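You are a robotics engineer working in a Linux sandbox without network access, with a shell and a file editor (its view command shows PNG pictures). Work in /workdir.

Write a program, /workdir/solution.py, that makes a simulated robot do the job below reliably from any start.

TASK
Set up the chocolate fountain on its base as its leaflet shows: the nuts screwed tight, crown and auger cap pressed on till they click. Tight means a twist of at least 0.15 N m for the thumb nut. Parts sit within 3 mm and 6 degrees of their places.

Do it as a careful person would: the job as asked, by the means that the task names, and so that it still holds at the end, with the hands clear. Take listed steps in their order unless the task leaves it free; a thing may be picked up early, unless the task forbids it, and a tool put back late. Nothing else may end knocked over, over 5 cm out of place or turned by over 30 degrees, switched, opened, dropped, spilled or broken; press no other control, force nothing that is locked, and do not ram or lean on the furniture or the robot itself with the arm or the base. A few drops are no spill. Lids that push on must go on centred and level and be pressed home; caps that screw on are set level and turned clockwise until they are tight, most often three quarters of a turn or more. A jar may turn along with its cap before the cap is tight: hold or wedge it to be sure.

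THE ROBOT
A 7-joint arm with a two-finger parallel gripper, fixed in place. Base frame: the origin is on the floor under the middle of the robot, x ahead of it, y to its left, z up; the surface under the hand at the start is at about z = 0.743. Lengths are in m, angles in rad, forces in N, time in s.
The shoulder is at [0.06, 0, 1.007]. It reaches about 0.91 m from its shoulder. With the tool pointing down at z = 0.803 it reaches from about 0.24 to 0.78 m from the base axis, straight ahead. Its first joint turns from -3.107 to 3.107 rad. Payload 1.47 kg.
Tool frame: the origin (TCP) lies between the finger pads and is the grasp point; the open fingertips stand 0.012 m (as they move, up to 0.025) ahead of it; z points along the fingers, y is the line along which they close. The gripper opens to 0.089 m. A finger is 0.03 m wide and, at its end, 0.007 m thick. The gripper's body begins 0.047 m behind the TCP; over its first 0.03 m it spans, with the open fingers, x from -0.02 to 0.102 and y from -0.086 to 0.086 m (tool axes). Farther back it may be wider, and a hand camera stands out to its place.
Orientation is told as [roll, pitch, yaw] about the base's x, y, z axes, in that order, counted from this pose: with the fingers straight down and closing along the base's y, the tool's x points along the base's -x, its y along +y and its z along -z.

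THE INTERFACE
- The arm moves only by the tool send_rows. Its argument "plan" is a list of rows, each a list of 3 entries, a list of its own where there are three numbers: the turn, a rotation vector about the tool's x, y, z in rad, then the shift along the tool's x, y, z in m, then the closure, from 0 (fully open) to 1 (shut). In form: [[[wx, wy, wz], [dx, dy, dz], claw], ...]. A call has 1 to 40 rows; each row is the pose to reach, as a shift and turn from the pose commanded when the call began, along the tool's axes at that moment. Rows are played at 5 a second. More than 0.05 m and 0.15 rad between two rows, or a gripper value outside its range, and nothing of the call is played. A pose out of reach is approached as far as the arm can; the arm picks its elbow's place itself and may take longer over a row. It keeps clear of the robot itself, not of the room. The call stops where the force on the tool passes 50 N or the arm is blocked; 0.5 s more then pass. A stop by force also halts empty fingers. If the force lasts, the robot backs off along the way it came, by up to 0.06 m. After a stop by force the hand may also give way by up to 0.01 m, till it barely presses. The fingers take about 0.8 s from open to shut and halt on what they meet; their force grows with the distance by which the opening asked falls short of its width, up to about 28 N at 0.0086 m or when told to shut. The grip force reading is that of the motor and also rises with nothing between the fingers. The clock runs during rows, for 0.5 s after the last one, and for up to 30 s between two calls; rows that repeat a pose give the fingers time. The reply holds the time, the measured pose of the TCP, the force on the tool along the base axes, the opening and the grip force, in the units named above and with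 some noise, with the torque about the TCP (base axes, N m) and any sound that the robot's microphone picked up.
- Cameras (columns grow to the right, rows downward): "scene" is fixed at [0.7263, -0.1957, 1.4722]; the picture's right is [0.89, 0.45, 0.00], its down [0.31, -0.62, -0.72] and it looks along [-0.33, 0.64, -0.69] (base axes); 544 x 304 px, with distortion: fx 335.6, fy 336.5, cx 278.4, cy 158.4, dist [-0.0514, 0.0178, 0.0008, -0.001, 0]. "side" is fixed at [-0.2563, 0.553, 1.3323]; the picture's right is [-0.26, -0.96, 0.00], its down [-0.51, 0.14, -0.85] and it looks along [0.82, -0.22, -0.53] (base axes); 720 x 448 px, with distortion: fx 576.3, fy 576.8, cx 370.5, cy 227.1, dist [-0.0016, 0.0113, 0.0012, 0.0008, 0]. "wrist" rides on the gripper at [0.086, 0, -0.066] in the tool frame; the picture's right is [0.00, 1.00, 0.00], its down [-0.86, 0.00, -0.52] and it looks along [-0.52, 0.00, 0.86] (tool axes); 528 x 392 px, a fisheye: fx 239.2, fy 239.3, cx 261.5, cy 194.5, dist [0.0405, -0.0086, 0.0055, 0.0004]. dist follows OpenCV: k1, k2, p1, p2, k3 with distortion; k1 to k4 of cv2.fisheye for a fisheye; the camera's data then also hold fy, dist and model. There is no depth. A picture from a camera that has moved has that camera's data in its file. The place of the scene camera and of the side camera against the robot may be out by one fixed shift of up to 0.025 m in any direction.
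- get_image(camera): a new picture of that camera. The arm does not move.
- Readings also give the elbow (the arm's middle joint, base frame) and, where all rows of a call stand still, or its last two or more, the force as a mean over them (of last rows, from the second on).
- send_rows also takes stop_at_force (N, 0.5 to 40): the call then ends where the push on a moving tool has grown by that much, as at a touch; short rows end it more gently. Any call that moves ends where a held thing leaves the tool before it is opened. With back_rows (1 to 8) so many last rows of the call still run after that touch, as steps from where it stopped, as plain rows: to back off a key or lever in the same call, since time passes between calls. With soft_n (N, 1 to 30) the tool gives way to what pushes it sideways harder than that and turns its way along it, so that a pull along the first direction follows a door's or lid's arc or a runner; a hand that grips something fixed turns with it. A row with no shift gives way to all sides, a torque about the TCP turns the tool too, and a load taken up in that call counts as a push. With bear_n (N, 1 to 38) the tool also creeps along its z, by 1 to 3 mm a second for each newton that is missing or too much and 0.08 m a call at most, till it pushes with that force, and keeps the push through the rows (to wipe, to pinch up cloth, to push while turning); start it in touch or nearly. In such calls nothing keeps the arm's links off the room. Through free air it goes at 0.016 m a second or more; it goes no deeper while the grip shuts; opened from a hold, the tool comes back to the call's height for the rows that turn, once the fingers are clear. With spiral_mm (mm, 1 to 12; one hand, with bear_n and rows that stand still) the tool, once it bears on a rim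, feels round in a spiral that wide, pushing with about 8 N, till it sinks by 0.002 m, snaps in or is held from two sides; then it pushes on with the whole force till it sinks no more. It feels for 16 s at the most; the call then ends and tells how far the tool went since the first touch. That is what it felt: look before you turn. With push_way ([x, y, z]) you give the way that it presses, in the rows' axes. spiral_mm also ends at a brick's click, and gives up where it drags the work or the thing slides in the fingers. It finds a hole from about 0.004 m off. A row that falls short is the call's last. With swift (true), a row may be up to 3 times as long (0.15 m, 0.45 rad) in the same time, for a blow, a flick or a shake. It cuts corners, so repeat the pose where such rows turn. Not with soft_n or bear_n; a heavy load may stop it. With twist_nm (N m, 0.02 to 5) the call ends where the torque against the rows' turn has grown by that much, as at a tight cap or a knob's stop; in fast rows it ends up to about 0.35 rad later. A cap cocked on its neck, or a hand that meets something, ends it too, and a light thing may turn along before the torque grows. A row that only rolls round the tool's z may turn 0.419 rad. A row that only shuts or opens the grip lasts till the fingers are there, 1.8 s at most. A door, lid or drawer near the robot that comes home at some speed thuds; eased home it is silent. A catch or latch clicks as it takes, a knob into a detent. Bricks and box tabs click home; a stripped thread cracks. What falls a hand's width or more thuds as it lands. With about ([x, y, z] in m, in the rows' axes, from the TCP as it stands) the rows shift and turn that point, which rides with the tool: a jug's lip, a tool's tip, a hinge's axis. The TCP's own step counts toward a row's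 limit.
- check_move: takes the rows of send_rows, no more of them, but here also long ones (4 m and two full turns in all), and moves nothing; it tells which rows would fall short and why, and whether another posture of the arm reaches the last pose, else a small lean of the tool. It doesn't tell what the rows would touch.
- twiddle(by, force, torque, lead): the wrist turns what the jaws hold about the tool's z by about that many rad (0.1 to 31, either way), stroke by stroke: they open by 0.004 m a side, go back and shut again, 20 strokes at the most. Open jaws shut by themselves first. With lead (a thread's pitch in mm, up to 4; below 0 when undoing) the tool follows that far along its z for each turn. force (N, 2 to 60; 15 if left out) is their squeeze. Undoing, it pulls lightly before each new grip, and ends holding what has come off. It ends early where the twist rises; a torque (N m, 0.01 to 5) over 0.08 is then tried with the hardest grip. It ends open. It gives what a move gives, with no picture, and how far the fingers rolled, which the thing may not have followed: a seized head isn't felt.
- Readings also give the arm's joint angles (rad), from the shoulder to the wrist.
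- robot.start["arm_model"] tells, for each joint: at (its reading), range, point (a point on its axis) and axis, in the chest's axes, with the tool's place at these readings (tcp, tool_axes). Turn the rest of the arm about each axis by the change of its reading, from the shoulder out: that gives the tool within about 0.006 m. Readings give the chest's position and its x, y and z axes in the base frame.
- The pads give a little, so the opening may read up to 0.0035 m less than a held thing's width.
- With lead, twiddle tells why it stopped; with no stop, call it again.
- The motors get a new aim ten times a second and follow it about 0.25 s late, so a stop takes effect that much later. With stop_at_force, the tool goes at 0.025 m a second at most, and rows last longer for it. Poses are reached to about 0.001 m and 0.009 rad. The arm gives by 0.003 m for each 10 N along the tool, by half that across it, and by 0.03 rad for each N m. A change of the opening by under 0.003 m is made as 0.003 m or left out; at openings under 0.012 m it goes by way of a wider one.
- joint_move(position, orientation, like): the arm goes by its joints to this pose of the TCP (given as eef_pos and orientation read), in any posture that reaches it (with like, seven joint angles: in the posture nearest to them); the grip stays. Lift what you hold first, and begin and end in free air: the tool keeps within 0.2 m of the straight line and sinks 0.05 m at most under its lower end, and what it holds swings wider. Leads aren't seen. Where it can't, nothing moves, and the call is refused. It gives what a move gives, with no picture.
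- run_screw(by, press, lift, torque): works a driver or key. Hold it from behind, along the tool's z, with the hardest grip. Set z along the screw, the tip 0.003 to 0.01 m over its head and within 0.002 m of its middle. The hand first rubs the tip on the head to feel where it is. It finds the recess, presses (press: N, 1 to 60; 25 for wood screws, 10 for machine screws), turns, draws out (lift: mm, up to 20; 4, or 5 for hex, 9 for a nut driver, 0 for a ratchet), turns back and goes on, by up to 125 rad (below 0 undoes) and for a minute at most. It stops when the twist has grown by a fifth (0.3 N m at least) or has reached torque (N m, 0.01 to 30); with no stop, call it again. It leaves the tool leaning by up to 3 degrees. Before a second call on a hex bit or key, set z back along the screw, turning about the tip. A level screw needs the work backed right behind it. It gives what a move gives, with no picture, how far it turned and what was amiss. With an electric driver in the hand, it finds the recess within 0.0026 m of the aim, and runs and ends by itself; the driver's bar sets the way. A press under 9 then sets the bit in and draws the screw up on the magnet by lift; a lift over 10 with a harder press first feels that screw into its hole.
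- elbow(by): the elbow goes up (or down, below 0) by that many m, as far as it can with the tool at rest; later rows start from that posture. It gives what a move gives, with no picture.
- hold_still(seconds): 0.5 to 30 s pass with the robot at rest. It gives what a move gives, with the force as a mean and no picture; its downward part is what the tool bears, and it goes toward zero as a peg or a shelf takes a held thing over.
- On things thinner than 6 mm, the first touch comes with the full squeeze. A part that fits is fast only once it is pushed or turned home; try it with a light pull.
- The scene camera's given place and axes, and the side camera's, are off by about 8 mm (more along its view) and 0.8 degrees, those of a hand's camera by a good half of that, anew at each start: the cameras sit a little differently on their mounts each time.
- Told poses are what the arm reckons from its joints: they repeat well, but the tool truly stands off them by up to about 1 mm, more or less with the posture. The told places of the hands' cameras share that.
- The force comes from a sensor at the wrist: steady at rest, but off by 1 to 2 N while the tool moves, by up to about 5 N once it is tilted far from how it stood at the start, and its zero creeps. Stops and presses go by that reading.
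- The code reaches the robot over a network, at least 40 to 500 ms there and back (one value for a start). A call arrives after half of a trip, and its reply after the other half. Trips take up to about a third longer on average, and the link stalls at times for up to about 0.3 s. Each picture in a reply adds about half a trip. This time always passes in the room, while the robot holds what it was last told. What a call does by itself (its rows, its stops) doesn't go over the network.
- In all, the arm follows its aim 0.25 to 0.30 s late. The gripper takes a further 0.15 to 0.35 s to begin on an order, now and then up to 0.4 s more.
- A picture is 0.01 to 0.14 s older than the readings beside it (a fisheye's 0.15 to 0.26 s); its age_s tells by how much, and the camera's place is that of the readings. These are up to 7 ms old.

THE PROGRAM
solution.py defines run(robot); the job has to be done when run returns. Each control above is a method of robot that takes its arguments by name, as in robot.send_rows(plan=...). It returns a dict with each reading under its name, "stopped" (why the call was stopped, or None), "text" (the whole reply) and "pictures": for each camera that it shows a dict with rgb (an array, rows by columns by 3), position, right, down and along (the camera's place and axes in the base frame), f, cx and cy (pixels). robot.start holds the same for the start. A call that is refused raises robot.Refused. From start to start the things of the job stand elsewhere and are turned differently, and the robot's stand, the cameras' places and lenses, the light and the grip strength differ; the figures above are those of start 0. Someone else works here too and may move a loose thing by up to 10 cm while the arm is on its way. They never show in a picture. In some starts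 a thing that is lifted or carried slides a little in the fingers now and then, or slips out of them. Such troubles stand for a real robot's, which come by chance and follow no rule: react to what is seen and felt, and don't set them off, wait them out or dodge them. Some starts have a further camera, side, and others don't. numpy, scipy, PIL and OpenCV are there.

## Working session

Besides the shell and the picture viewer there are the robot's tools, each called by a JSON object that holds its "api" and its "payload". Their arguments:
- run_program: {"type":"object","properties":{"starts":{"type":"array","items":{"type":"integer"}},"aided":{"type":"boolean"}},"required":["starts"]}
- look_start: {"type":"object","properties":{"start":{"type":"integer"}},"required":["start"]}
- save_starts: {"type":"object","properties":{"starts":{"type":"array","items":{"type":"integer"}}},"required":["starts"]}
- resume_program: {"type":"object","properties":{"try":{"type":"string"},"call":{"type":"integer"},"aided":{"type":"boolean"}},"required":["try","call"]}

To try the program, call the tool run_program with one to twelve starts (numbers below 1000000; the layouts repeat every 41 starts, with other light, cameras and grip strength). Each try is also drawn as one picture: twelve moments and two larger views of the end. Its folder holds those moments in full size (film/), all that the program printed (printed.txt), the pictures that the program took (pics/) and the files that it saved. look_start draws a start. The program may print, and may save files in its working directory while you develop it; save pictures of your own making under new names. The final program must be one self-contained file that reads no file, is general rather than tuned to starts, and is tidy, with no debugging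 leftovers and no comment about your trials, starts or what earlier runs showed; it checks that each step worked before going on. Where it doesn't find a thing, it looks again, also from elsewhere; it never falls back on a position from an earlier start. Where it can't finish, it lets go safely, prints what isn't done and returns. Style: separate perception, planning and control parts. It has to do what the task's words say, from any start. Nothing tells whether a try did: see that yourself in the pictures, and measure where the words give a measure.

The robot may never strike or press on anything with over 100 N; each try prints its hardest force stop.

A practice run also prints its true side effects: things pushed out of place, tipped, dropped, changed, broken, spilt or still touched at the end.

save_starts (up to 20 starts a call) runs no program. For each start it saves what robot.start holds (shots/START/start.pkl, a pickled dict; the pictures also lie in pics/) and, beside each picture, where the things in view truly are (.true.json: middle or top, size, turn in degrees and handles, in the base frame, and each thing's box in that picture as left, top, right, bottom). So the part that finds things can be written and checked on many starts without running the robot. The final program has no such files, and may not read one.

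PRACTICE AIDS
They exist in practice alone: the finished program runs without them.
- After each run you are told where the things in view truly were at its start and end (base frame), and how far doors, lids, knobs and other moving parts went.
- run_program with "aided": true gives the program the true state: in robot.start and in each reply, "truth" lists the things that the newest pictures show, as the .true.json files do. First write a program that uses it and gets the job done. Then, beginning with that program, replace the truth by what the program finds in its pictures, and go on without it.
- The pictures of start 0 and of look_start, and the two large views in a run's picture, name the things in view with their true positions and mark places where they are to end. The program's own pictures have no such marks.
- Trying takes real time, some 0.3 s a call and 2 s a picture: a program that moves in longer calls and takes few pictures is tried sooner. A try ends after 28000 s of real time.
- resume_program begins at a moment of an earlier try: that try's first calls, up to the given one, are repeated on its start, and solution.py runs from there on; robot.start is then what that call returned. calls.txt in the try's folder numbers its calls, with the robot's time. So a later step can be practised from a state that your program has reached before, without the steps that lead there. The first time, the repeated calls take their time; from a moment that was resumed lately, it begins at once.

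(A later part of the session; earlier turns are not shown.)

```bash
cd /workdir && cat dev/src/00_head.py dev/src/10_geometry.py dev/src/20_shapes.py dev/src/30_views.py
```

```text
"""Sets up the chocolate fountain on its base, in the order of its leaflet.

The order is: shaft seal, auger, tower, three thumb nuts, crumb screen, the four tiers from
the largest to the smallest, crown, auger cap.

The file has five parts: geometry and shapes, perception, planning, control, and the job.
Lengths are in m unless a table says mm, angles in rad, forces in N.
"""
import contextlib
import itertools

import cv2
import numpy as np
from scipy.ndimage import distance_transform_edt, gaussian_filter1d
from scipy.optimize import least_squares
from scipy.spatial.transform import Rotation
# ======================================================================================
# Geometry
# ======================================================================================

MM = 0.001
DEG = np.pi / 180
UP = np.array([0.0, 0.0, 1.0])
TABLE_Z = 0.743


class Trouble(Exception):
    """A step cannot go on as planned."""


def rotation(vector):
    return Rotation.from_rotvec(vector).as_matrix()


def rotation_vector(matrix):
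    return Rotation.from_matrix(matrix).as_rotvec()


def direction(heading):
    """The level unit vector (or vectors) with that heading."""
    heading = np.asarray(heading, float)
    return np.stack([np.cos(heading), np.sin(heading), 0 * heading], -1)


def heading_of(vector):
    return np.arctan2(vector[..., 1], vector[..., 0])


def wrap(angle, period=2 * np.pi):
    return (angle + period / 2) % period - period / 2


def norm(vectors):
    return np.linalg.norm(vectors, axis=-1)


def unit(vectors):
    return vectors / (norm(vectors)[..., None] + 1e-12)


def level(vector):
    return vector * [1.0, 1.0, 0.0]


def attitude(heading, lean=0.0):
    """Tool axes with the camera toward `heading`; with `lean` the fingers point that way too."""
    return rotation(heading * UP) @ np.diag([1.0, -1.0, -1.0]) @ rotation([0.0, lean, 0.0])


class Pose:
    """A place p and axes R. `a @ b` chains two poses, `a @ points` carries points out of a."""

    def __init__(self, p=(0.0, 0.0, 0.0), R=np.eye(3)):
        self.p = np.array(p, float)
        R = np.asarray(R, float)
        self.R = 1.5 * R - 0.5 * R @ R.T @ R  # keeps rounding errors from growing

    def __matmul__(self, other):
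        if isinstance(other, Pose):
            return Pose(self.p + self.R @ other.p, self.R @ other.R)
        return np.asarray(other, float) @ self.R.T + self.p

    def inverse(self):
        return Pose(-self.p @ self.R, self.R.T)

    def shifted(self, shift):
        return Pose(self.p + shift, self.R)

    def turned(self, vector, centre):
        """This pose after a turn by a rotation vector about a point."""
        turn = rotation(vector)
        return Pose(centre + turn @ (self.p - centre), turn @ self.R)

    def toward(self, goal, share):
        turn = rotation_vector(self.R.T @ goal.R)
        return Pose(self.p + share * (goal.p - self.p), self.R @ rotation(share * turn))

    def gap(self, other):
        """The distance and the angle to another pose."""
        return norm(other.p - self.p), norm(rotation_vector(self.R.T @ other.R))

    @property
    def axis(self):
        return self.R[:, 2]

    @property
    def tilt(self):
        return np.arccos(np.clip(self.R[2, 2], -1, 1))

    @property
    def yaw(self):
        return np.arctan2(self.R[1, 0] - self.R[0, 1], self.R[0, 0] + self.R[1, 1])


def upright(p, yaw=0.0):
    return Pose(p, rotation(yaw * UP))


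def spun(pose, yaws):
    """A pose turned about its own axis by each angle."""
    return [pose @ upright([0, 0, 0], yaw) for yaw in yaws]


def line(start, goal, step=0.04, turn=0.12):
    """Poses on the straight way from start (left out) to goal."""
    distance, angle = start.gap(goal)
    count = int(np.ceil(max(distance / step, angle / turn, 1)))
    return [start.toward(goal, k / count) for k in range(1, count + 1)]


# ======================================================================================
# Shapes of the parts and of the hand
# ======================================================================================


def stroke(corners, spacing=2 * MM):
    """Points and directions along a chain of straight edges."""
    points, tangents = [], []
    for a, b in itertools.pairwise(np.asarray(corners, float)):
        count = max(1, round(norm(b - a) / spacing))
        points.append(a + np.outer((np.arange(count) + 0.5) / count, b - a))
        tangents.append(np.tile(unit(b - a), (count, 1)))
    return np.concatenate(points), np.concatenate(tangents)


def circle(radius, height, centre=np.zeros(3)):
    """Points and directions along a level circle."""
    angles = np.linspace(0, 2 * np.pi, int(np.clip(4.5 * radius / MM, 16, 120)), endpoint=False)
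    return centre + radius * direction(angles) + height * UP, direction(angles + np.pi / 2)


def joined(edges):
    return tuple(np.concatenate(column) for column in zip(*edges))


def tube(inner, outer, bottom, top):
    return [(inner, bottom), (outer, bottom), (outer, top), (inner, top)]


class Turned:
    """A body of revolution. The outline runs outward, up and back in, as (radius, height) in mm."""

    def __init__(self, outline, rings=(), at=(0, 0, 0), sides=True):
        self.outline = MM * np.array(outline, float)
        self.at = MM * np.array(at, float)
        self.rings = [circle(MM * radius, MM * height, self.at) for radius, height in rings]
        self.sides = sides
        self.start = self.outline
        self.run = np.roll(self.outline, -1, 0) - self.outline

    def edges(self, eye):
        """The rings, and the lines where the sides turn away from an eye."""
        eye = eye - self.at
        edges = list(self.rings)
        for (radius, height), (widening, rise) in zip(self.start, self.run):
            if not self.sides or rise < 3 * MM or radius == 0:
                continue
            cosine = (radius + widening / rise * (eye[2] - height)) / (np.hypot(*eye[:2]) + 1e-9)
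            if abs(cosine) < 0.95:
                for way in direction(heading_of(eye) + np.arccos(cosine) * np.array([-1, 1])):
                    foot = self.at + radius * way + height * UP
                    edges.append(stroke([foot, foot + widening * way + rise * UP]))
        return edges

    def hides(self, eye, points):
        """Which points lie behind this body, seen from the eye."""
        eye, rays = eye - self.at, (points - eye)[:, None]
        (radius, height), (widening, rise) = self.start.T, self.run.T
        rise = np.where(rise == 0, 1e-5, rise)
        slope = widening / rise
        at_eye, growth = radius + slope * (eye[2] - height), slope * rays[..., 2]
        a = rays[..., 0] ** 2 + rays[..., 1] ** 2 - growth ** 2
        b = rays[..., 0] * eye[0] + rays[..., 1] * eye[1] - at_eye * growth
        c = eye[0] ** 2 + eye[1] ** 2 - at_eye ** 2
        root = np.sqrt(np.maximum(b * b - a * c, 0))
        hidden = np.zeros(len(points), bool)
        for sign in (-1, 1):
            t = (sign * root - b) / (a + 1e-15)
            share = (eye[2] + t * rays[..., 2] - height) / rise
            hidden |= ((root > 0) & (t > 0) & ((1 - t) * norm(rays) > 1.5 * MM)
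                       & (share > 0) & (share < 1)).any(1)
        return hidden


class Flight:
    """The auger's screw blade. Its upper end points along x."""

    RADIUS, PITCH, BOTTOM, TOP = 13 * MM, 16 * MM, 17 * MM, 145 * MM

    def __init__(self):
        self.at = np.zeros(3)
        self.outline = np.array(tube(0, self.RADIUS, 0, self.TOP))
        angles = -np.arange(0, 2 * np.pi * (self.TOP - self.BOTTOM) / self.PITCH, 0.25)
        rim = self.RADIUS * direction(angles) + np.outer(self.TOP + angles / (2 * np.pi) * self.PITCH, UP)
        self.lines = [stroke(rim, 1), stroke([rim[0], rim[0] - [7 * MM, 0, 0]], 0.5 * MM)]

    def edges(self, eye):
        return self.lines

    def hides(self, eye, points):
        way = unit(eye - points)
        reach = 2 * self.RADIUS / np.maximum(norm(level(way)), 0.2)
        nearest = np.maximum(-(level(points) * way).sum(1) / (norm(level(way)) ** 2 + 1e-6) - reach / 2, 2 * MM)
        path = points[:, None] + (nearest[:, None] + np.outer(reach, np.linspace(0, 1, 16)))[..., None] * way[:, None]
        inside = (norm(level(path)) < self.RADIUS - 0.3 * MM) & (path[..., 2] < self.TOP) & (path[..., 2] > self.BOTTOM)
        sheet = np.floor((path[..., 2] - self.TOP) / self.PITCH - np.unwrap(heading_of(path)) / (2 * np.pi))
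        return ((np.diff(sheet) != 0) & inside[:, 1:] & inside[:, :-1]).any(1)


class Shape:
    """A part: turned bodies, further edges and a coloured face, about its upright axis."""

    MARGIN = 60  # mm round the part for which its distance is tabled

    def __init__(self, name, bodies, lines=(), period=0.0, marks=(), colour=None, skirt=(), rests=()):
        self.name, self.bodies, self.lines = name, bodies, list(lines)
        self.period = period  # the turn after which it looks the same; 0 if it is round
        self.marks = MM * np.array(marks)  # circles to search for: edges, or of the part's colour
        self.colour = colour
        self.rests = DEG * np.array(rests)  # for small parts: the tilts at which they can lie still
        outlines = [body.outline for body in bodies if not body.at.any()]
        outlines += [MM * np.array(skirt, float)] if skirt else []
        self.corners = np.concatenate(outlines)
        self.radius, self.top, self.bottom = *self.corners.max(0), self.corners[:, 1].min()
        self.middle = (self.top + self.bottom) / 2 * UP
        self._table = self._distances(outlines)

    def _distances(self, outlines):
        size = np.array([self.top - self.bottom, self.radius]) / MM + self.MARGIN
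        solid = np.zeros(size.astype(int), np.uint8)
        for outline in outlines:
            cv2.fillPoly(solid, [np.round((outline - [0, self.bottom]) / MM).astype(np.int32)], 1)
        solid = np.maximum.accumulate(solid[::-1])[::-1]
        return MM * (distance_transform_edt(solid == 0) - distance_transform_edt(solid))

    def distance(self, points):
        """How far points are from the part and all that is under it."""
        rows = np.round((points[..., 2] - self.bottom) / MM).astype(int)
        columns = np.round(np.hypot(points[..., 0], points[..., 1]) / MM).astype(int)
        return self._table[np.clip(rows, 0, len(self._table) - 1),
                           np.minimum(columns, self._table.shape[1] - 1)]

    def depth(self, tilt):
        """How far its lowest point is under its middle when it is tilted."""
        return ((self.corners - self.middle[1:]) @ [np.sin(tilt), -np.cos(tilt)]).max()

    def edges(self, eye, telling=False):
        """The edges as seen from an eye; with `telling`, only those that show how it is turned."""
        bodies = [body for body in self.bodies if not telling or body.at.any() or isinstance(body, Flight)]
        return joined(self.lines + [edge for body in bodies for edge in body.edges(eye)])

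    def hides(self, eye, points):
        return np.any([body.hides(eye, points) for body in self.bodies], 0)


STUD_CIRCLE = 49.0
STUD_HEADINGS = np.array([0, 120, 240]) * DEG


def base_shape():
    """Its origin is the middle of the bowl's floor; x points to a stud."""
    bowl = Turned([(0, -72), (66, -72), (66, -3), (73, -3), (93.5, 19.5), (90.5, 21.5), (70.8, 0), (0, 0)],
                  [(70.8, 0), (90.5, 21.5), (93.5, 19.5)], sides=False)
    studs = [Turned(tube(0, 2.75, 0, 17.5), [(2.75, 0), (2.75, 17.5)], STUD_CIRCLE * way)
             for way in direction(STUD_HEADINGS)]
    shaft = Turned(tube(0, 5, 0, 10), [(5, 0), (5, 10)])
    square = Turned(tube(0, 4, 10, 24), sides=False)
    return Shape("base", [bowl, shaft, square] + studs, period=120 * DEG, marks=[(70.8, 0), (93.5, 19.5)])


def auger_shape():
    core = Turned([(0, 0), (9, 0), (9, 16), (5, 16), (5, 146), (3, 146), (3, 161), (2, 162), (0, 162)],
                  [(9, 0), (5, 146), (3, 161)])
    return Shape("auger", [core, Flight()], period=360 * DEG, marks=[(8, 138), (6, 75)], colour="white")


def tower_shape():
    """x points along one of its feet."""
    heights, radii = [12, 50, 78, 106, 134, 157], [26.1, 23.8, 21.6, 19.4, 17.1]
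    wall = [(radius, heights[k + end]) for k, radius in enumerate(radii) for end in (0, 1)]
    ledges = [(radius - 0.3, height) for radius, height in wall[1:-1:2]]
    body = Turned([(14.2, 12)] + wall + [(16.2, 158), (14.2, 158)], [wall[0], (16.2, 158), (14.2, 158)] + ledges)
    lines = []
    for heading in STUD_HEADINGS:
        turn = rotation(heading * UP)
        for side in (-1, 1):
            foot = [(38, 8.5 * side, 3.5), (55, 8.5 * side, 3.5), (59, 5 * side, 3.5), (59, 0, 3.5)]
            lines.append(stroke(MM * np.array(foot) @ turn.T, 1.3 * MM))
        lines.append(circle(3.3 * MM, 3.5 * MM, STUD_CIRCLE * MM * turn[:, 0]))
    return Shape("tower", [body], lines, 120 * DEG, marks=[(14.2, 158), (16.5, 158), (19.2, 134)],
                 skirt=[(0, 0), (60, 0), (60, 4), (38, 4), (28, 20), (0, 20)])


def tier_shape(name, bore, collar, rim):
    """The skirt mirrors what is round it, so only the collar's edges are relied on."""
    skirt = [(rim - 1.5, 0), (rim, 1), ((2 * rim + collar) / 3, 9.5), (collar, 17)]
    rings = [(collar, 17), (collar, 27), (bore, 27), (bore, 15.4)]
    return Shape(name, [Turned(skirt + rings[1:], rings)], marks=rings[1:3])


BASE = base_shape()
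SEAL = Shape("shaft seal", [Turned(tube(5.2, 11, 0, 10), [(11, 0), (11, 10), (5.2, 10), (5.2, 0)])],
             marks=[(8, 10)], colour="red", rests=[0, 90])
AUGER = auger_shape()
TOWER = tower_shape()
NUT = Shape("thumb nut", [Turned([(3.1, 0), (7.5, 0), (7.5, 6), (10.6, 6), (10.6, 16), (3.1, 16)],
                                 [(3.1, 0), (7.5, 0), (10.6, 6), (10.4, 16), (3.1, 16)])],
            marks=[(7, 16)], colour="dark", rests=[0, 54, 90, 180])
SCREEN = Shape("crumb screen", [Turned(tube(66.5, 69.5, 0, 24), tube(66.5, 69.5, 0, 24))],
               marks=[(66.5, 24), (69.5, 24)])
TIERS = [tier_shape("largest tier", 24.3, 27.7, 61), tier_shape("large tier", 22.1, 25.4, 52),
         tier_shape("small tier", 19.9, 23.2, 43), tier_shape("smallest tier", 17.7, 21, 35)]
CROWN = Shape("crown", [Turned([(17.5, 0), (21, 0), (21, 8), (28, 20), (28, 22), (25.2, 22), (17.6, 11), (9.9, 11),
                                (9.9, 8), (17.5, 8)], [(28, 22), (25.2, 22), (17.6, 11), (9.9, 11)], sides=False)],
              marks=[(28, 22), (9.9, 11)])
CAP = Shape("auger cap", [Turned([(0, 0), (12.9, 0), (12.9, 25.5), (11, 28), (0, 28)], [(12.9, 0), (12.9, 25.5)])],
            marks=[(8, 27)], colour="white", rests=[0, 90])
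SMALL = [CAP, SEAL, NUT]

FULL_OPENING = 0.0888
EMPTY = 1.2 * MM  # shut fingers that read less hold nothing


def tip_reach(width):
    """How far the fingertips stand ahead of the TCP at an opening."""
    swing = 0.035465 - (FULL_OPENING - width) / 2
    return np.sqrt(0.055 ** 2 - swing ** 2) - 0.029939


def hand_boxes(width):
    """The hand as boxes in the tool frame: (lowest corner, highest corner) of each."""
    pad, tip = width / 2 / MM, tip_reach(width) / MM
    knuckle = 57 + 0.66 * pad
    finger = [((-16, pad, tip - 40), (16, pad + 7, tip)),
              ((-9, pad + 7, tip - 40), (9, pad + 14, tip - 10)),
              ((-20, pad, tip - 56), (20, pad + 24, tip - 34)),
              ((-20, max(pad - 22, 0), -60), (20, pad + 32, tip - 48)),
              ((-12, pad, -75), (12, knuckle, -38))]
    other = [((x0, -y1, z0), (x1, -y0, z1)) for (x0, y0, z0), (x1, y1, z1) in finger]
    body = [((-24, -52, -80), (24, 52, -46)), ((-31, -52, -120), (31, 52, -80)),
            ((-38, -52, -190), (38, 52, -120)), ((-57, -16, -120), (-31, 16, -82))]
    camera = [((78, -14, -101), (112, 14, -66)), ((55, -10, -118), (85, 10, -88)),
              ((31, -10, -130), (58, 10, -105))]
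    return MM * np.array(finger + other + body + camera, float)


# ======================================================================================
# Perception
# ======================================================================================

CAMERA_PITCH = np.arcsin(0.51693)
CAMERA_MOUNT = Pose([0.0864, 0.0, -0.0669],
                    [[0, -np.cos(CAMERA_PITCH), -np.sin(CAMERA_PITCH)],
                     [1, 0, 0],
                     [0, -np.sin(CAMERA_PITCH), np.cos(CAMERA_PITCH)]])
MAT_SIZE = np.array([0.59, 0.38])
MAT_THICKNESS = 6 * MM


def nudged(pose, change):
    """A pose after a small shift and turn, six numbers along its own axes."""
    return pose @ Pose(change[:3], rotation(change[3:6]))


def sample(image, pixels, how=cv2.INTER_LINEAR):
    """The image's values at pixel places given in an array of any shape."""
    flat = pixels.reshape(-1, 2).astype(np.float32)
    grid = np.resize(flat, (len(flat) // 1024 + 1, 1024, 2))
    values = cv2.remap(image, grid[..., 0], grid[..., 1], how)
    return values.reshape(1024 * len(grid), -1)[:len(flat)].reshape(pixels.shape[:-1] + image.shape[2:])


class Picture:
    """A picture with its camera's lens and place."""

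    def __init__(self, data):
        self.rgb = np.ascontiguousarray(data["rgb"])
        self.focus = np.array([data["f"], data.get("fy", data["f"])])
        self.centre = np.array([data["cx"], data["cy"]])
        self.fisheye = data.get("model") == "fisheye"
        bend = np.array(data.get("dist", np.zeros(4)), float)
        self.bend = bend[:4] if self.fisheye else np.r_[bend[:2], 0, 0]
        self.camera = Pose(data["position"], np.c_[data["right"], data["down"], data["along"]])

    def pixels(self, points, camera=None):
        camera = camera or self.camera
        q = (points - camera.p) @ camera.R
        off_axis = np.hypot(q[..., 0], q[..., 1]) + 1e-12
        if self.fisheye:
            t = np.arctan2(off_axis, q[..., 2])
        else:
            t = np.minimum(off_axis / np.maximum(q[..., 2], 1e-6), 3.0)
        t2, k = t * t, self.bend
        bent = t * (1 + t2 * (k[0] + t2 * (k[1] + t2 * (k[2] + t2 * k[3]))))
        return q[..., :2] * (bent / off_axis)[..., None] * self.focus + self.centre


def is_blue(colours):
    red, green, blue = np.moveaxis(colours + 1.0, -1, 0)
    return (blue > 1.2 * red) & (green > 1.12 * red) & (blue < 1.5 * green) & (blue > 30)


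def find_mat(pictures):
    """The pose of the blue mat, x along its length: the rectangle that covers most blue. Or None."""
    cell, half = 0.005, 240
    steps = cell * np.arange(-half, half + 1)
    x, y = np.meshgrid(steps, steps)
    ground = np.stack([x, y, np.full_like(x, TABLE_Z)], -1)
    votes = np.zeros(x.shape, np.float32)
    for picture in pictures:
        smooth = cv2.GaussianBlur(picture.rgb, (0, 0), 1)
        votes += is_blue(sample(smooth, picture.pixels(ground)))
    votes = np.minimum(votes, 2) ** 2
    box = tuple(int(size) for size in MAT_SIZE / cell // 2 * 2 + 1)
    best = (0.3, None)
    for degrees in range(180):
        turn = cv2.getRotationMatrix2D((half, half), degrees, 1)
        cover = cv2.blur(cv2.warpAffine(votes, turn, votes.shape), box)
        row, column = np.unravel_index(cover.argmax(), cover.shape)
        if cover[row, column] > best[0]:
            axes = upright([0, 0, TABLE_Z], degrees * DEG)
            best = (cover[row, column], axes @ Pose([steps[column], steps[row], 0]))
    return best[1]
```

```bash
cd /workdir && cat dev/src/31_fit.py dev/src/32_search.py
```

```text
class Thing:
    """A part in the room."""

    def __init__(self, shape, pose):
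        self.shape, self.pose = shape, pose
        self.share = 0.0  # how much of its outline was found when it was last looked for

    @property
    def middle(self):
        return self.pose @ self.shape.middle

    @property
    def toppled(self):
        return self.shape in SMALL and self.pose.tilt > 30 * DEG

    def distance(self, points):
        local = self.pose.inverse() @ points
        distance = self.shape.distance(local)
        return np.maximum(distance, -local[..., 2]) if self.toppled else distance

    def hides(self, eye, points):
        inverse = self.pose.inverse()
        return self.shape.hides(inverse @ eye, inverse @ points)

    def edges(self, eye, telling=False):
        points, tangents = self.shape.edges(self.pose.inverse() @ eye, telling)
        return self.pose @ points, tangents @ self.pose.R.T


def carry(things, pose):
    """Moves things as one, so that the first gets to a pose."""
    change = pose @ things[0].pose.inverse()
    for thing in things:
        thing.pose = change @ thing.pose


class View(Picture):
    """A picture of the hand's camera, with the hand's pose and opening."""

    GAMMA = 1.5
    STEP = 0.25  # pixels between the samples across an edge

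    def __init__(self, data, tool, width, mount):
        super().__init__(data)
        self.tool, self.width = tool, width
        self.camera = tool @ mount
        self.light = (self.rgb.astype(np.float32) / 255) ** self.GAMMA

    def framed(self, pixels, border=5):
        size = np.array(self.rgb.shape[1::-1])
        return ((pixels > border) & (pixels < size - border)).all(-1) & (norm(pixels - self.centre) < 255)

    def behind_hand(self, points, margin=1 * MM):
        inverse = self.tool.inverse()
        eye = inverse @ self.camera.p
        rays = (inverse @ points - eye)[:, None, None] + 1e-12
        boxes = hand_boxes(self.width)[:-3] + margin * np.array([[-1], [1]])
        crossings = (boxes - eye) / rays
        entry, leave = crossings.min(2).max(2), crossings.max(2).min(2)
        return ((entry < leave) & (entry < 1) & (leave > 0)).any(1)

    def sees(self, points, things):
        seen = self.framed(self.pixels(points)) & ~self.behind_hand(points)
        eye = self.camera.p
        for thing in things:
            size = np.hypot(thing.shape.radius, (thing.shape.top - thing.shape.bottom) / 2)
            near = np.flatnonzero(seen & (norm(np.cross(unit(points - eye), thing.middle - eye)) < size))
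            if len(near):
                seen[near] = ~thing.hides(eye, points[near])
        return seen

    def shows(self, thing, others):
        """Whether enough of a part is in sight to judge it by."""
        points = thing.edges(self.camera.p)[0]
        return self.sees(points[~thing.hides(self.camera.p, points)], others).mean() > 0.3

    def edge_strength(self, pixels, normals, reach, brightening=False):
        """Along each normal: how strong an edge lies at each offset, from 0 to 1."""
        offsets = np.arange(-reach, reach + self.STEP / 2, self.STEP)
        across = pixels[:, None] + offsets[:, None] * normals[:, None]
        along = 1.2 * np.c_[-normals[:, 1], normals[:, 0]][:, None]
        left, middle, right = (sample(self.light, across + side * along, cv2.INTER_CUBIC) for side in (-1, 0, 1))
        mean, blur = (left + middle + right) / 3, 0.6 / self.STEP
        slopes = gaussian_filter1d(mean, blur, axis=1, order=1) / self.STEP
        slope = slopes.sum(2) / np.sqrt(3) if brightening else norm(slopes)
        skew = norm(gaussian_filter1d(right - left, blur, axis=1)) / 2.4
        grey_levels = (slope - 0.7 * skew) * 100 / np.cbrt(np.abs(mean).mean(2) + 0.003)
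        peaks = np.zeros(slope.shape, bool)
        peaks[:, 2:-2] = (slope[:, 2:-2] > slope[:, 1:-3]) & (slope[:, 2:-2] >= slope[:, 3:-1])
        return np.where(peaks, np.tanh(np.clip(grey_levels - 1, 0, None) / 6), 0)


class Trace:
    """Edges of a model in a view. `locate(x, points)` gives their pixels for the unknowns x."""

    def __init__(self, view, locate, points, tangents, brighter=None, weight=1.0):
        self.view, self.locate, self.points, self.tangents = view, locate, points, tangents
        self.brighter = brighter  # where given, the way in which the picture gets brighter
        self.weight = weight

    def linearised(self, x, spread):
        """The pixels, their normals, and how far they move along those for each unknown."""
        pixels = self.locate(x, self.points)
        tangents = unit(self.locate(x, self.points + 1e-4 * self.tangents) - pixels)
        normals = np.c_[tangents[:, 1], -tangents[:, 0]]
        if self.brighter is not None:
            way = self.locate(x, self.points + 1e-4 * self.brighter) - pixels
            normals *= np.sign((way * normals).sum(1))[:, None]
        moves = [((self.locate(x + 0.01 * step, self.points) - pixels) * normals).sum(1) / 0.01
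                 for step in np.diag(spread)]
        return pixels, normals, np.transpose(moves)


def align(traces_at, spread, rounds=3, tries=3000, start=None):
    """The unknowns that put a model's edges on the pictures' edges, and the share that then fit.

    The unknowns are expected within `spread` of zero. Many guesses are scored against edges
    looked up along the model's normals; the best are drawn to the nearest edges.
    """
    spread = np.array(spread, float) + 1e-9
    x = np.zeros(len(spread)) if start is None else np.array(start, float)
    random = np.random.default_rng(0)
    share = 0.0
    for scale in 0.35 ** np.arange(rounds):
        traces = [trace for trace in traces_at(x) if len(trace.points)]
        if sum(len(trace.points) for trace in traces) < 12:
            return x, 0.0
        linear = [trace.linearised(x, spread) for trace in traces]
        moves = np.concatenate([part[2] for part in linear]).astype(np.float32)
        reach = int(np.clip(2.2 * scale * np.percentile(norm(moves), 90) + 3, 4, 30))
        strength = np.concatenate([trace.view.edge_strength(pixels, normals, reach, trace.brighter is not None)
                                   for trace, (pixels, normals, _) in zip(traces, linear)])
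        weights = np.concatenate([np.full(len(trace.points), trace.weight) for trace in traces])
        guesses = scale * random.standard_normal((int(tries * scale) + 1, len(x))).astype(np.float32)
        guesses[0] = 0
        step, share = _best_step(strength * weights[:, None], moves, guesses, x / spread)
        x = x + step * spread
        share /= weights.sum()
    return x, share


def _best_step(strength, moves, guesses, offset):
    count, length = strength.shape
    places = View.STEP * (np.arange(length) - length // 2)
    evidence = 0.3  # neighbouring points of an edge do not count as independent

    def look_up(table, steps, points=np.arange(count)):
        columns = np.rint(steps @ moves[points].T / View.STEP).astype(int) + length // 2
        return table[points, np.clip(columns, 0, length - 1)]

    def merit(gain, steps, points=np.arange(count)):
        fitting = look_up(np.minimum(gain, strength.max()), steps, points).mean(1) * count
        return evidence * fitting - 0.5 * ((steps + offset) ** 2).sum(1), fitting

    steps = guesses
    for blur, kept in ((1.4, 24), (0.9, 8), (0.6, 3)):
        kernel = np.exp(-0.5 * ((places[:, None] - places) / blur) ** 2)
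        gain = strength @ kernel
        target = (strength * places) @ kernel / (gain + 1e-9)
        some = np.arange(0, count, 1 + count // 500)
        steps = steps[np.argsort(-merit(gain, steps, some)[0])[:kept]]
        for _ in range(8):
            pull = evidence / blur ** 2 * look_up(np.minimum(gain, strength.max()), steps)
            normal = (pull[:, None] * moves.T) @ moves + np.eye(len(offset))
            steps = np.linalg.solve(normal, ((pull * look_up(target, steps)) @ moves - offset)[..., None])[..., 0]
    merits, fitting = merit(gain, steps)
    return steps[merits.argmax()], fitting[merits.argmax()]


def fit(things, views, others, spread, frame=None, telling=False, **options):
    """Moves things as one onto their edges in the views; gives the share of edges that fit.

    `spread` is how far they may shift along and turn about the axes of `frame`.
    """
    frame = frame or Pose(things[0].pose.p)
    carried = [frame.inverse() @ thing.pose for thing in things]

    def place(x):
        for thing, pose in zip(things, carried):
            thing.pose = nudged(frame, x) @ pose

    def traces_at(x):
        place(x)
        inverse = nudged(frame, x).inverse()
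        for view in views:
            points, tangents = joined([thing.edges(view.camera.p, telling) for thing in things
                                       if thing.shape.period or not telling])
            seen = view.sees(points, things + others)
            yield Trace(view, lambda x, points, view=view: view.pixels(nudged(frame, x) @ points),
                        inverse @ points[seen], tangents[seen] @ inverse.R.T)

    x, share = align(traces_at, spread, **options)
    place(x)
    return share


def finger_edges(width):
    """Edges of the dark fingers against the room: points, directions, and the way outward."""
    pad, tip = width / 2 / MM + 0.05, tip_reach(width) / MM
    edges = []
    for side in (-1, 1):
        lines = [((16.23, pad + 6.79, tip - 4), (16.23, pad + 6.79, tip - 12), (1, 1, 0)),
                 ((15, pad + 3.2, tip - 1.7), (15, pad + 5.5, tip - 1.7), (1, 0, 1))]
        if width > 0.03:
            lines += [((-10, pad, tip - 1.62), (10, pad, tip - 1.62), (0, -1, 1)),
                      ((-14.66, pad, tip - 6), (-14.66, pad, tip - 34), (-1, -1, 0))]
        for a, b, outward in lines:
            points, tangents = stroke(MM * np.array([a, b]) * [1, side, 1], 0.9 * MM)
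            edges.append((points, tangents, np.tile(np.multiply(outward, [1, side, 1]), (len(points), 1))))
    return joined(edges)


def calibrate(views, mount, spread, things=(), others=()):
    """The camera's true place on the hand: from the fingers, and from things seen from many sides."""
    poses = [thing.pose for thing in things]
    palm = stroke(MM * np.array([(20.83, -16, -46.06), (20.83, 16, -46.06)]))

    def traces_at(x):
        for view in views:
            def on_hand(x, points, view=view):
                return view.pixels(points, nudged(mount, x))

            view.camera = view.tool @ nudged(mount, x)
            yield Trace(view, on_hand, *finger_edges(view.width), weight=2 / len(views))
            yield Trace(view, on_hand, *palm, weight=2 / len(views))
        for k, (thing, pose) in enumerate(zip(things, poses)):
            thing.pose = pose.shifted(x[6 + 3 * k:9 + 3 * k])
            for view in views:
                def in_room(x, points, view=view, k=k):
                    return view.pixels(points + x[6 + 3 * k:9 + 3 * k], view.tool @ nudged(mount, x))

                points, tangents = thing.edges(view.camera.p)
                seen = view.sees(points, list(things) + list(others))
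                yield Trace(view, in_room, points[seen] - x[6 + 3 * k:9 + 3 * k], tangents[seen])

    x, share = align(traces_at, list(spread) + [1.5 * MM, 1.5 * MM, 0.7 * MM] * len(things),
                     tries=300 if things else 20000)
    for view in views:
        view.camera = view.tool @ nudged(mount, x)
    for k, (thing, pose) in enumerate(zip(things, poses)):
        thing.pose = pose.shifted(x[6 + 3 * k:9 + 3 * k])
    return nudged(mount, x), share


def has_colour(colour, relative):
    """Which colours, told as multiples of the mat's, are a part's red, dark or white."""
    red, green, blue = np.moveaxis(relative, -1, 0)
    if colour == "red":
        return (red > 2.3 * green) & (green > 0.15) & (green < 1.2) & (red > 0.9)
    grey = (red > 1.12 * green) & (red < 1.7 * green) & (blue > 0.72 * green)
    return grey & ((green < 0.9) if colour == "dark" else (green > 1.2))


def colour_of_mat(mat, views):
    spots = mat @ np.array([(x, y, 0) for x in np.linspace(-0.25, 0.25, 30) for y in np.linspace(-0.16, 0.16, 20)])
    colours = np.concatenate([sample(view.rgb, view.pixels(spots[view.sees(spots, [])])) for view in views])
    return np.median(colours[is_blue(colours)], 0)


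class TopView:
    """Views laid onto level planes. What truly lies in a plane is at one place in all of them."""

    CELL = 1.25 * MM

    def __init__(self, views, frame, size, mat_colour, hiding=()):
        x, y = np.meshgrid(*(np.arange(-length / 2, length / 2, self.CELL) for length in size))
        self.ground = frame @ np.stack([x, y, 0 * x], -1)
        self.views, self.frame, self.size, self.mat_colour = views, frame, size, mat_colour
        self.hiding, self.layers = hiding, {}

    def _layer(self, height):
        if height not in self.layers:
            plane = self.ground + height * UP
            self.layers[height] = []
            for view in self.views:
                coarse = plane[::6, ::6]
                seen = view.sees(coarse.reshape(-1, 3), self.hiding).reshape(coarse.shape[:2])
                sight = view.camera.p - coarse
                weight = seen * np.clip(sight[..., 2], 0, None) ** 2 / np.maximum(norm(sight), 0.2) ** 4
                weight = cv2.resize(weight.astype(np.float32), plane.shape[1::-1])
                self.layers[height].append((sample(view.rgb, view.pixels(plane)), weight))
        return self.layers[height]

    def _blend(self, height, measure):
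        layer = self._layer(height)
        return sum(measure(image) * weight for image, weight in layer) / (sum(weight for _, weight in layer) + 1)

    @staticmethod
    def _edge_ways(image):
        """Edge directions as complex numbers of twice the angle, so that opposite ways agree."""
        image = image.astype(np.float32)
        gradient = cv2.Sobel(image, -1, 1, 0) + 1j * cv2.Sobel(image, -1, 0, 1)
        doubled = (gradient ** 2).mean(2)
        return doubled / (np.abs(doubled) + 40 ** 2)

    def _ring_score(self, radius, height):
        reach = int(radius / self.CELL) + 4
        offsets = np.arange(-reach, reach + 1) + 1j * np.arange(-reach, reach + 1)[:, None]
        band = np.exp(-(np.abs(offsets) - radius / self.CELL) ** 2)
        kernel = band * np.exp(2j * np.angle(offsets)) / band.sum()
        ways = self._blend(height, self._edge_ways)
        return sum(cv2.filter2D(part(ways).astype(np.float32), -1, part(kernel), borderType=cv2.BORDER_CONSTANT)
                   for part in (np.real, np.imag))

    def _spot_score(self, colour, radius, height):
        def measure(image):
            relative = image / self.mat_colour
            darkness = np.clip(1.5 - 1.3 * relative[..., 1], 0, 1) if colour == "dark" else 1
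            return has_colour(colour, relative) * darkness

        share = self._blend(height, measure).astype(np.float32)
        inner, outer = (cv2.GaussianBlur(share, (0, 0), scale * radius / self.CELL) for scale in (0.7, 2.5))
        return inner - outer

    def candidates(self, shape, taken, count):
        """The likeliest places of a part, away from the things already found."""
        heights = shape.marks[:, 1] - shape.bottom
        score = np.mean([self._spot_score(shape.colour, radius, height) if shape.colour
                         else self._ring_score(radius, height)
                         for radius, height in zip(shape.marks[:, 0], heights)], 0)
        for thing in taken:
            score[norm(level(self.ground - thing.pose.p)) < footprint(thing.shape) + 0.5 * footprint(shape)] = -1
        for _ in range(count):
            place = self.ground.reshape(-1, 3)[score.argmax()]
            if score.max() < 0.08:
                return
            yield place - shape.bottom * UP
            score[norm(self.ground - place) < 12 * MM] = -1

    def margin(self, point):
        """How far a point is inside the outline of the area."""
        return (self.size / 2 - np.abs(self.frame.inverse() @ point)[:2]).min()


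def footprint(shape):
    """The radius within which no other part can stand."""
    return {BASE: 0.066, TOWER: 0.026}.get(shape, 0.9 * shape.radius)


def colour_share(thing, views, others, mat_colour):
    """How much of a part's marked face shows its colour. A dark one must be darker than what is round it."""
    points = thing.pose @ np.concatenate([circle(*mark)[0] for mark in thing.shape.marks])
    hits = [[False]]
    for view in views:
        colours = sample(view.rgb, view.pixels(points[view.sees(points, others)]))
        hits.append(has_colour(thing.shape.colour, colours / mat_colour))
        if thing.shape.colour == "dark":
            halo = sample(view.rgb, view.pixels(Pose(thing.middle, view.camera.R) @ circle(0.02, 0)[0]))
            hits[-1] &= colours[:, 1] < 0.8 * np.percentile(halo[:, 1], 60)
    return np.concatenate(hits).mean()


def fit_among(thing, poses, views, others, spread):
    """Fits a thing from each of several first guesses, and keeps the best."""
    results = []
    for pose in poses:
        thing.pose = pose
        share = fit([thing], views, others, spread, Pose(thing.middle), rounds=1, tries=300) if len(poses) > 1 else 1
        results.append((share, thing.pose))
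    thing.pose = max(results, key=lambda result: result[0])[1]
    return fit([thing], views, others, spread, Pose(thing.middle))


def fit_rest(thing, views, others, share, floor):
    """Tries the other ways in which a small part may lie on a floor of that height.

    A tilted one has to fit clearly better.
    """
    def merit(share, pose):
        return share - 0.07 * min(pose.tilt / (20 * DEG), 1), share, pose

    shape, results = thing.shape, [merit(share, thing.pose)]
    for tilt in shape.rests:
        turns = [rotation(tilt * way) for way in direction(np.arange(0, 360, 30 if 0 < tilt < np.pi else 360) * DEG)]
        other, middle = Thing(shape, thing.pose), level(thing.middle) + (floor + shape.depth(tilt)) * UP
        share = fit_among(other, [Pose(middle - R @ shape.middle, R) for R in turns], views, others,
                          [2 * MM, 2 * MM, 2 * MM, 8 * DEG, 8 * DEG, 8 * DEG])
        results.append(merit(share, other.pose))
    _, share, thing.pose = max(results, key=lambda result: result[0])
    return share


def nearest_views(views, point, others=(), count=4):
    seeing = [view for view in views if view.sees(point[None], others)[0]]
    return sorted(seeing, key=lambda view: norm(view.camera.p - point))[:count]


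def fit_turn(things, views, others, reach=np.pi, handicap=0.0):
    """Finds how parts that are not round are turned about the first one's axis.

    They are looked for within `reach` either way. Any turn away has to beat the handicap.
    """
    start, shape = things[0].pose, things[0].shape
    step = 18 * DEG if shape is AUGER else 5 * DEG
    count = round(min(reach, shape.period / 2) / step)
    results = []
    for k in range(-count, count + 1):
        carry(things, start @ upright([0, 0, 0], k * step))
        share = fit(things, views, others, [0.3 * MM, 0.3 * MM, 0, 0, 0, step / 3], things[0].pose,
                    telling=True, rounds=1, tries=100)
        results.append((share - handicap * bool(k), things[0].pose))
    carry(things, max(results, key=lambda result: result[0])[1])


def settle(thing, views, others):
    """Fits a part that stands on the table, starting from its rough place."""
    shape = thing.shape
    lean = 8 * DEG if shape in (SEAL, NUT) else 3 * DEG if shape is CAP else 0 if shape in (BASE, AUGER) else 1 * DEG
    lift = 0.5 * MM if shape in (BASE, AUGER) else 1.2 * MM
    share = fit_among(thing, [thing.pose], views, others, [2.5 * MM, 2.5 * MM, lift, lean, lean, 0])
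    if shape.period and share > 0.2:
        fit_turn([thing], views, others)
        share = fit_among(thing, [thing.pose], views, others, [1 * MM, 1 * MM, lift, lean, lean, 2 * MM / shape.radius])
    return share


def detect(wanted, views, top_view, known, floor=()):
    """Finds the wanted shapes (a list, with repeats) among the known things. Best fits go first.

    `floor` are further things, on which the parts may stand. Beside the mat a fit has to be better.
    """
    found = []
    for group in ([BASE], [TOWER], [SCREEN], TIERS + [CROWN], [AUGER], SMALL):
        options, others = [], known + found + list(floor)
        for shape in (shape for shape in group if shape in wanted):
            for place in top_view.candidates(shape, known + found, 3 + len(group) // 2 + wanted.count(shape)):
                thing = Thing(shape, Pose(place))
                near = nearest_views(views, place + shape.top * UP, others)
                share = settle(thing, near, others)
                if shape in SMALL and colour_share(thing, near, others, top_view.mat_colour) > 0.3:
                    share = fit_rest(thing, near, others, share, place[2] - 1 * MM)
                if shape.colour:
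                    share *= min(1, colour_share(thing, near, others, top_view.mat_colour) / 0.6)
                options.append((share, thing))
        for share, thing in sorted(options, key=lambda option: -option[0]):
            free = all(norm(level(thing.middle - other.middle)) > 0.8 * (footprint(thing.shape) + footprint(other.shape))
                       for other in found)
            least = 0.45 if top_view.margin(thing.middle) < 0.08 else {BASE: 0.24, CAP: 0.35, SEAL: 0.35, NUT: 0.35}.get(thing.shape, 0.3)
            if share > least and free and sum(other.shape is thing.shape for other in found) < wanted.count(thing.shape):
                thing.share = share
                found.append(thing)
    return found
```

```bash
cd /workdir && cat dev/src/33_scene.py dev/src/34_tracking.py dev/src/41_kinematics.py dev/src/50_arm.py
```

```text
class Scene:
    """What is known of the table: the mat, the loose parts, and the fountain as far as it is built."""

    def __init__(self):
        self.mat = None  # its y axis points away from the robot
        self.mat_colour = None
        self.loose = []
        self.built = []
        self.unknown = 0.0  # how far up to beware of parts that have not been found
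        self.stale = False  # whether a loose part is known to have been moved

    @property
    def things(self):
        return self.built + self.loose

    @property
    def base(self):
        return self.built[0]

    def find(self, shape):
        return [thing for thing in self.loose if thing.shape is shape]

    def missing(self, wanted):
        """Those of the wanted shapes (a list, with repeats) that are not among the loose parts."""
        return [shape for k, shape in enumerate(wanted) if wanted[:k].count(shape) >= len(self.find(shape))]

    def beware_of(self, shapes):
        self.unknown = max((shape.top + 0.02 for shape in shapes), default=0.0)

    def top_view(self, views):
        return TopView(views, self.mat, MAT_SIZE + 0.24, self.mat_colour)

    def bowl_view(self, views):
        return TopView(views, Pose(self.base.pose.p), np.array([0.15, 0.15]), self.mat_colour, self.built)

    def others(self, *things):
        return [thing for thing in self.things if thing not in things]

    def distance(self, points, ignore=()):
        """How far points are from the table and the parts, up to about 6 cm."""
        local = self.mat.inverse() @ points
        on_mat = (np.abs(local[..., :2]) < MAT_SIZE / 2 - 0.03).all(-1)
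        distance = np.minimum(local[..., 2] + np.where(on_mat, 3 * MM, MAT_THICKNESS + 3 * MM), 0.06)
        for thing in self.others(*ignore):
            offsets = points - thing.pose.p
            reach = thing.shape.radius + 0.05 + thing.shape.top * np.sin(thing.pose.tilt)
            near = (np.abs(offsets[..., 0]) < reach) & (np.abs(offsets[..., 1]) < reach)
            distance[near] = np.minimum(distance[near], thing.distance(points[near]))
        return distance

    def surroundings(self, points):
        """How far points are from where unknown things may stand: on the mat, beside it and behind it."""
        x, y, z = np.moveaxis(self.mat.inverse() @ points, -1, 0)
        beside = np.clip(1.5 * (np.abs(x) - MAT_SIZE[0] / 2 - 0.03), 0, 0.11)
        behind = np.clip(1.8 * (y - MAT_SIZE[1] / 2 - 0.04), 0, 0.28)
        height = np.maximum(np.maximum(beside, behind), self.unknown)
        return np.where(height > 0, 0.55 * (z - height), 0.06)


def refit(thing, views, others, mat_colour):
    """Fits a loose part to close views; tells whether the last of them still shows it there."""
    shape, before = thing.shape, thing.pose
    lean = 4 * DEG if shape in (SEAL, NUT) else 0.3 * DEG if shape is AUGER else 1.5 * DEG
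    spread = [1.5 * MM, 1.5 * MM, 0.7 * MM, lean, lean, lean * thing.toppled]
    share = fit_among(thing, [before], views, others, spread)
    if shape in SMALL and (share < max(0.8 * thing.share, 0.6) or thing.pose.tilt > 8 * DEG):
        fit_rest(thing, views, others, share, (before @ shape.middle)[2] - shape.depth(before.tilt))
    if shape.period:
        fit_turn([thing], views, others, handicap=0.02)
        fit_among(thing, [thing.pose], views, others, spread[:5] + [1 * MM / shape.radius])
    share = fit([Thing(shape, thing.pose)], views[-1:], others, [0.3 * MM] * 3 + [0] * 3, rounds=1, tries=30)
    if shape in SMALL:
        share *= min(1, 0.6 + colour_share(thing, views[-1:], others, mat_colour))
    there = share >= max(0.3 if shape in SMALL else 0.22, 0.5 * thing.share)
    thing.pose, thing.share = (thing.pose, share) if there else (before, 0.0)
    return there


def is_gone(thing, view, others):
    """Whether a view shows the place of a part, but not the part."""
    spread = [1.5 * MM, 1.5 * MM, 0.7 * MM, 0, 0, 0]
    return view.shows(thing, others) and fit([Thing(thing.shape, thing.pose)], [view], others, spread, tries=200) < 0.2


def fit_held(thing, view):
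    """Fits a part between the pads, where it may have slid, swung or spun; gives the share that fits."""
    closing, pinch = view.tool.R[:, 1], view.tool @ [0, 0, tip_reach(view.width) - 6 * MM]

    def fit_from(pose, slide, swing, spin=0.0):
        thing.pose = pose
        sideways = unit(np.cross(closing, pose.axis))
        frame = Pose(pinch, np.c_[sideways, np.cross(pose.axis, sideways), pose.axis])
        return fit([thing], [view], [], [slide, 0.2 * MM, slide, 0.3 * DEG, swing, spin], frame), thing.pose

    start, handicap = thing.pose, 0.14 if thing.shape in SMALL else 0.06
    results = [(0.0, fit_from(start, 0.5 * MM, 0.8 * DEG)), (handicap, fit_from(start, 4 * MM, 7 * DEG))]
    if max(share for _, (share, _) in results) < 0.85 * thing.share:
        results += [(2 * handicap, fit_from(start.turned(swing * DEG * closing, pinch), 4 * MM, 5 * DEG))
                    for swing in (-36, -24, -12, 12, 24, 36)]
    thing.share, thing.pose = max(results, key=lambda result: result[1][0] - result[0])[1]
    if thing.shape is TOWER:
        fit_turn([thing], [view], [], 40 * DEG, handicap=0.05)
        thing.share = fit_from(thing.pose, 0.5 * MM, 0.5 * DEG, 1 * DEG)[0]
    return thing.share


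def fit_fountain(built, views, others, shift=1 * MM, turn=0.0):
    """Fits the base with all that is on it; with `turn`, it is looked for that far either way.

    Once the studs are covered, its turn neither shows nor matters.
    """
    studs_show = all(thing.shape is not SCREEN for thing in built)
    if shift > 1 * MM:
        base = Thing(BASE, built[0].pose)
        fit([base], views, others + built[1:], [shift, shift, 0.3 * MM, 0, 0, 0])
        carry(built, base.pose)
    if turn and studs_show:
        fit_turn(built, views, others, turn)
    return fit(built, views, others, [1 * MM, 1 * MM, 0.3 * MM, 0, 0, (2.5 if turn else 1.5) * DEG * studs_show])


def fit_seated(thing, seat, views, others):
    """Fits a part that was put on its seat, or that has clearly stayed too high over it."""
    lean = min(2 * DEG, 1.5 * MM / thing.shape.radius, 3 * MM / thing.shape.top)
    results = []
    for rise in np.arange(0, 13, 3) * MM:
        share = fit_among(thing, [seat.shifted(rise * UP)], views, others, [0.5 * MM, 0.5 * MM, 1 * MM, lean, lean, 0])
        results.append((share - 0.04 * bool(rise), share, thing.pose))
    _, thing.share, thing.pose = max(results, key=lambda result: result[0])
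    return thing.share


# ======================================================================================
# Planning
# ======================================================================================


class Kinematics:
    """The arm's joints, for many poses at once."""

    FREE = [0, 1, 3, 4, 5, 6]  # the third joint stays at zero, which keeps the elbow up

    def __init__(self, start):
        model = start["arm_model"]
        chest = Pose(start["chest position"], np.transpose(start["chest axes"]))
        self.at = np.array(model["at"])
        self.limits = np.array(model["range"])
        self.points = chest @ model["point"]
        self.axes = unit(np.array(model["axis"]) @ chest.R.T)
        self.tool = chest @ Pose(model["tcp"], np.transpose(model["tool_axes"]))
        self.shoulder = self.points[0]

    def outward(self, point):
        """The heading from the shoulder to a point."""
        return heading_of(point - self.shoulder)

    def forward(self, joints):
        """Tool places, tool axes, joint axes and joint points for rows of joint angles."""
        R = np.tile(np.eye(3), (len(joints), 1, 1))
        shift = np.zeros((len(joints), 3))
        axes, points = [], []
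        for i in range(7):
            axes.append(R @ self.axes[i])
            points.append(R @ self.points[i] + shift)
            turn = rotation(axes[i] * (joints[:, i:i + 1] - self.at[i]))
            R = turn @ R
            shift = np.einsum("nij,nj->ni", turn, shift - points[i]) + points[i]
        return R @ self.tool.p + shift, R @ self.tool.R, np.stack(axes, 1), np.stack(points, 1)

    def inverse(self, poses, near=None):
        """Joint angles for each pose, and how awkward they are (infinite if out of reach)."""
        places = np.array([pose.p for pose in poses])
        axes = np.array([pose.R for pose in poses])
        joints = self._seed(places, axes) if near is None else np.array(near, float)
        joints = np.broadcast_to(joints, (len(poses), 7)).copy()
        for _ in range(30):
            p, R, joint_axes, joint_points = self.forward(joints)
            error = np.c_[places - p, 0.3 * rotation_vector(axes @ R.transpose(0, 2, 1))]
            if norm(error).max() < 1e-4:
                break
            jacobian = np.concatenate(
                [np.cross(joint_axes, p[:, None] - joint_points), 0.3 * joint_axes], 2)[:, self.FREE]
            step = np.linalg.solve(jacobian @ jacobian.transpose(0, 2, 1) + 1e-4 * np.eye(6),
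                                   jacobian @ error[..., None])[..., 0]
            joints[:, self.FREE] += step / np.maximum(norm(step) / 0.5, 1)[:, None]
        if near is None:
            joints = wrap(joints)
        return joints, np.where(norm(error) < 5e-4, self._awkwardness(joints), np.inf)

    def plain(self, pose, joints):
        """The posture with the elbow up that stands in for the arm's true one at a pose."""
        seed = self._seed(pose.p[None], pose.R[None])
        seed[:, 3:] = joints[3:]
        near, cost = self.inverse([pose], seed)
        return (near if np.isfinite(cost[0]) else self.inverse([pose])[0])[0]

    def _seed(self, places, axes):
        joints = np.tile([0.0, 0.1, 0.0, 1.5, 0.0, 1.2, 0.0], (len(places), 1))
        joints[:, 0] = self.outward(places - 0.2 * axes[:, :, 2])
        heading = heading_of(axes[:, :, 1]) + np.pi / 2
        joints[:, 6] = wrap(joints[:, 0] - heading)
        return joints

    def _awkwardness(self, joints):
        """Grows near a straight elbow, a straight wrist and the ends of the joints' ranges."""
        room = np.minimum(joints - self.limits[:, 0], self.limits[:, 1] - joints).min(1)
        elbow, wrist = joints[:, 3], joints[:, 5]
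        cost = (np.clip((1.0 - elbow) / 0.3, 0, None) ** 2 + np.clip((0.6 - wrist) / 0.3, 0, None) ** 2
                + np.clip((0.4 - room) / 0.3, 0, None) ** 2 + 0.1 * joints[:, 4] ** 2)
        return np.where((room > 0.06) & (elbow > 0.68) & (wrist > 0.25), cost, np.inf)


# ======================================================================================
# Control
# ======================================================================================


class Arm:
    """Moves the arm. Its `aim` is where the tool would stand if nothing pushed against it."""

    GIVE = 0.3 * MM  # how far to give way for each newton of sideways push

    def __init__(self, robot):
        self.robot = robot
        self.kinematics = Kinematics(robot.start)
        self.clicks = 0
        self.dropped = False
        self._read(robot.start)
        self.aim = self.pose
        self.claw = 0.0

    def _read(self, reply):
        axes = Rotation.from_euler("xyz", reply["orientation"]).as_matrix() @ np.diag([-1.0, 1.0, -1.0])
        self.pose = Pose(reply["eef_pos"], axes)
        self.force = np.array(reply["wrist_force"])
        self.torque = np.array(reply["torque"])
        self.width = reply["gripper_width"]
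        self.joints = np.array(reply["joint angles"])
        self.stopped = reply["stopped"]
        self.dropped |= "held thing" in (self.stopped or "")
        self.clicks += any(sound in reply["text"] for sound in ("snap", "click"))

    def _ask(self, control, **arguments):
        try:
            return control(**arguments)
        except self.robot.Refused as refusal:
            raise Trouble(f"the robot refused ({refusal})") from None

    @staticmethod
    def claw_for(width):
        return float(np.clip(1 - width / FULL_OPENING, 0, 1))

    def play(self, poses, claws=None, **options):
        """Goes through the poses; tells whether it got to their end."""
        claws = claws or [self.claw] * len(poses)
        for first in range(0, len(poses), 40):
            part = list(zip(poses, claws))[first:first + 40]
            steps = [(self.aim.inverse() @ pose, claw) for pose, claw in part]
            plan = [[rotation_vector(step.R).tolist(), step.p.tolist(), claw] for step, claw in steps]
            self._read(self._ask(self.robot.send_rows, plan=plan, **options))
            self.aim, self.claw = part[-1]
            if self.stopped:
                self.aim = self.pose
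                return False
        return True

    def move(self, goal, step=0.04, turn=0.12, rest=1, **options):
        return self.play(line(self.aim, goal, step, turn) + [goal] * rest, **options)

    def reach(self, goal, poses=None):
        """Goes to a pose in free air, and makes up for what the tool then stands off it.

        The joints move in tiny steps, so a small miss is mostly chance and is only partly believed.
        """
        for _ in range(4):
            if not self.play((poses or line(self.aim, goal, 0.02, 0.08)) + [goal] * 2):
                return False
            distance, angle = self.pose.gap(goal)
            close = distance < 1 * MM and angle < 0.45 * DEG
            self.aim, poses = self.aim.toward(self.pose, 0.25 if close else 0.6 if distance < 2 * MM else 1), None
            if close or distance > 0.012:
                break
        return distance < 3 * MM

    def swing(self, goal, joints):
        """Goes by the joints, through free air; tells whether that could be done."""
        angles = Rotation.from_matrix(goal.R @ np.diag([-1.0, 1.0, -1.0])).as_euler("xyz")
        try:
            self._read(self.robot.joint_move(position=goal.p.tolist(), orientation=angles.tolist(),
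                                             like=joints.tolist()))
        except self.robot.Refused:
            return False
        self.aim = self.pose
        return not self.stopped

    def raise_elbow(self):
        """Brings the elbow back up if it has drifted to one side."""
        if abs(np.sin(self.joints[1]) * np.sin(self.joints[2])) > 0.25:
            with contextlib.suppress(self.robot.Refused):
                self._read(self.robot.elbow(by=0.2))

    def advance(self, shift, force=4.0, step=3 * MM):
        """Goes straight on, but stops at a touch; tells whether it touched."""
        start, way = self.aim, unit(shift)
        if self.move(start.shifted(shift), step, rest=2, stop_at_force=force):
            return False
        self.aim = start.shifted((self.pose.p - start.p) @ way * way)
        return True

    def press(self, limit, done):
        """Touches what is under the fingertips and pushes it down, ever harder, until done().

        Tells whether it got that far before the push reached its limit.
        """
        unloaded = self.force
        if not self.advance(-0.02 * UP, step=2 * MM):
            return False
        aims, finished = [self.aim], done()
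        while not finished and self.force[2] - unloaded[2] < limit and len(aims) < 40:
            aims.append(self.aim.shifted(self.GIVE * level(self.force - unloaded) - 1.5 * MM * UP))
            stopped = not self.play([aims[-1]] * 2)
            finished = done()
            if stopped:
                aims = [self.aim]
                break
        self.play(aims[::-2] + line(aims[0], aims[0].shifted(8 * MM * UP), 4 * MM))
        return finished

    def give_way(self, unloaded):
        """Takes a lasting sideways push as a sign that the aim is off, so that the next move eases it."""
        self.aim = self.aim.shifted(-0.3 * self.GIVE * level(self.force - unloaded))

    def turn_to_stop(self, point, angle, twist):
        """Turns slowly about the vertical through a point; tells whether something stopped it."""
        poses = [self.aim.turned(part * UP, point) for part in np.linspace(0, angle, int(abs(angle) / (2.3 * DEG)) + 2)]
        return not self.play(poses[1:] + poses[-1:], twist_nm=twist)

    def twist_about(self, point):
        """The torque on the tool about the vertical through a point."""
        return (self.torque + np.cross(self.pose.p - point, self.force))[2]

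    def open(self, width):
        """Asks for an opening; 0 is the hardest grip."""
        return self.play([self.aim], [self.claw_for(width)])

    def rest(self, seconds=0.5):
        self._read(self._ask(self.robot.hold_still, seconds=seconds))

    def picture(self, camera="wrist"):
        return self._ask(self.robot.get_image, camera=camera)["pictures"][camera]
```

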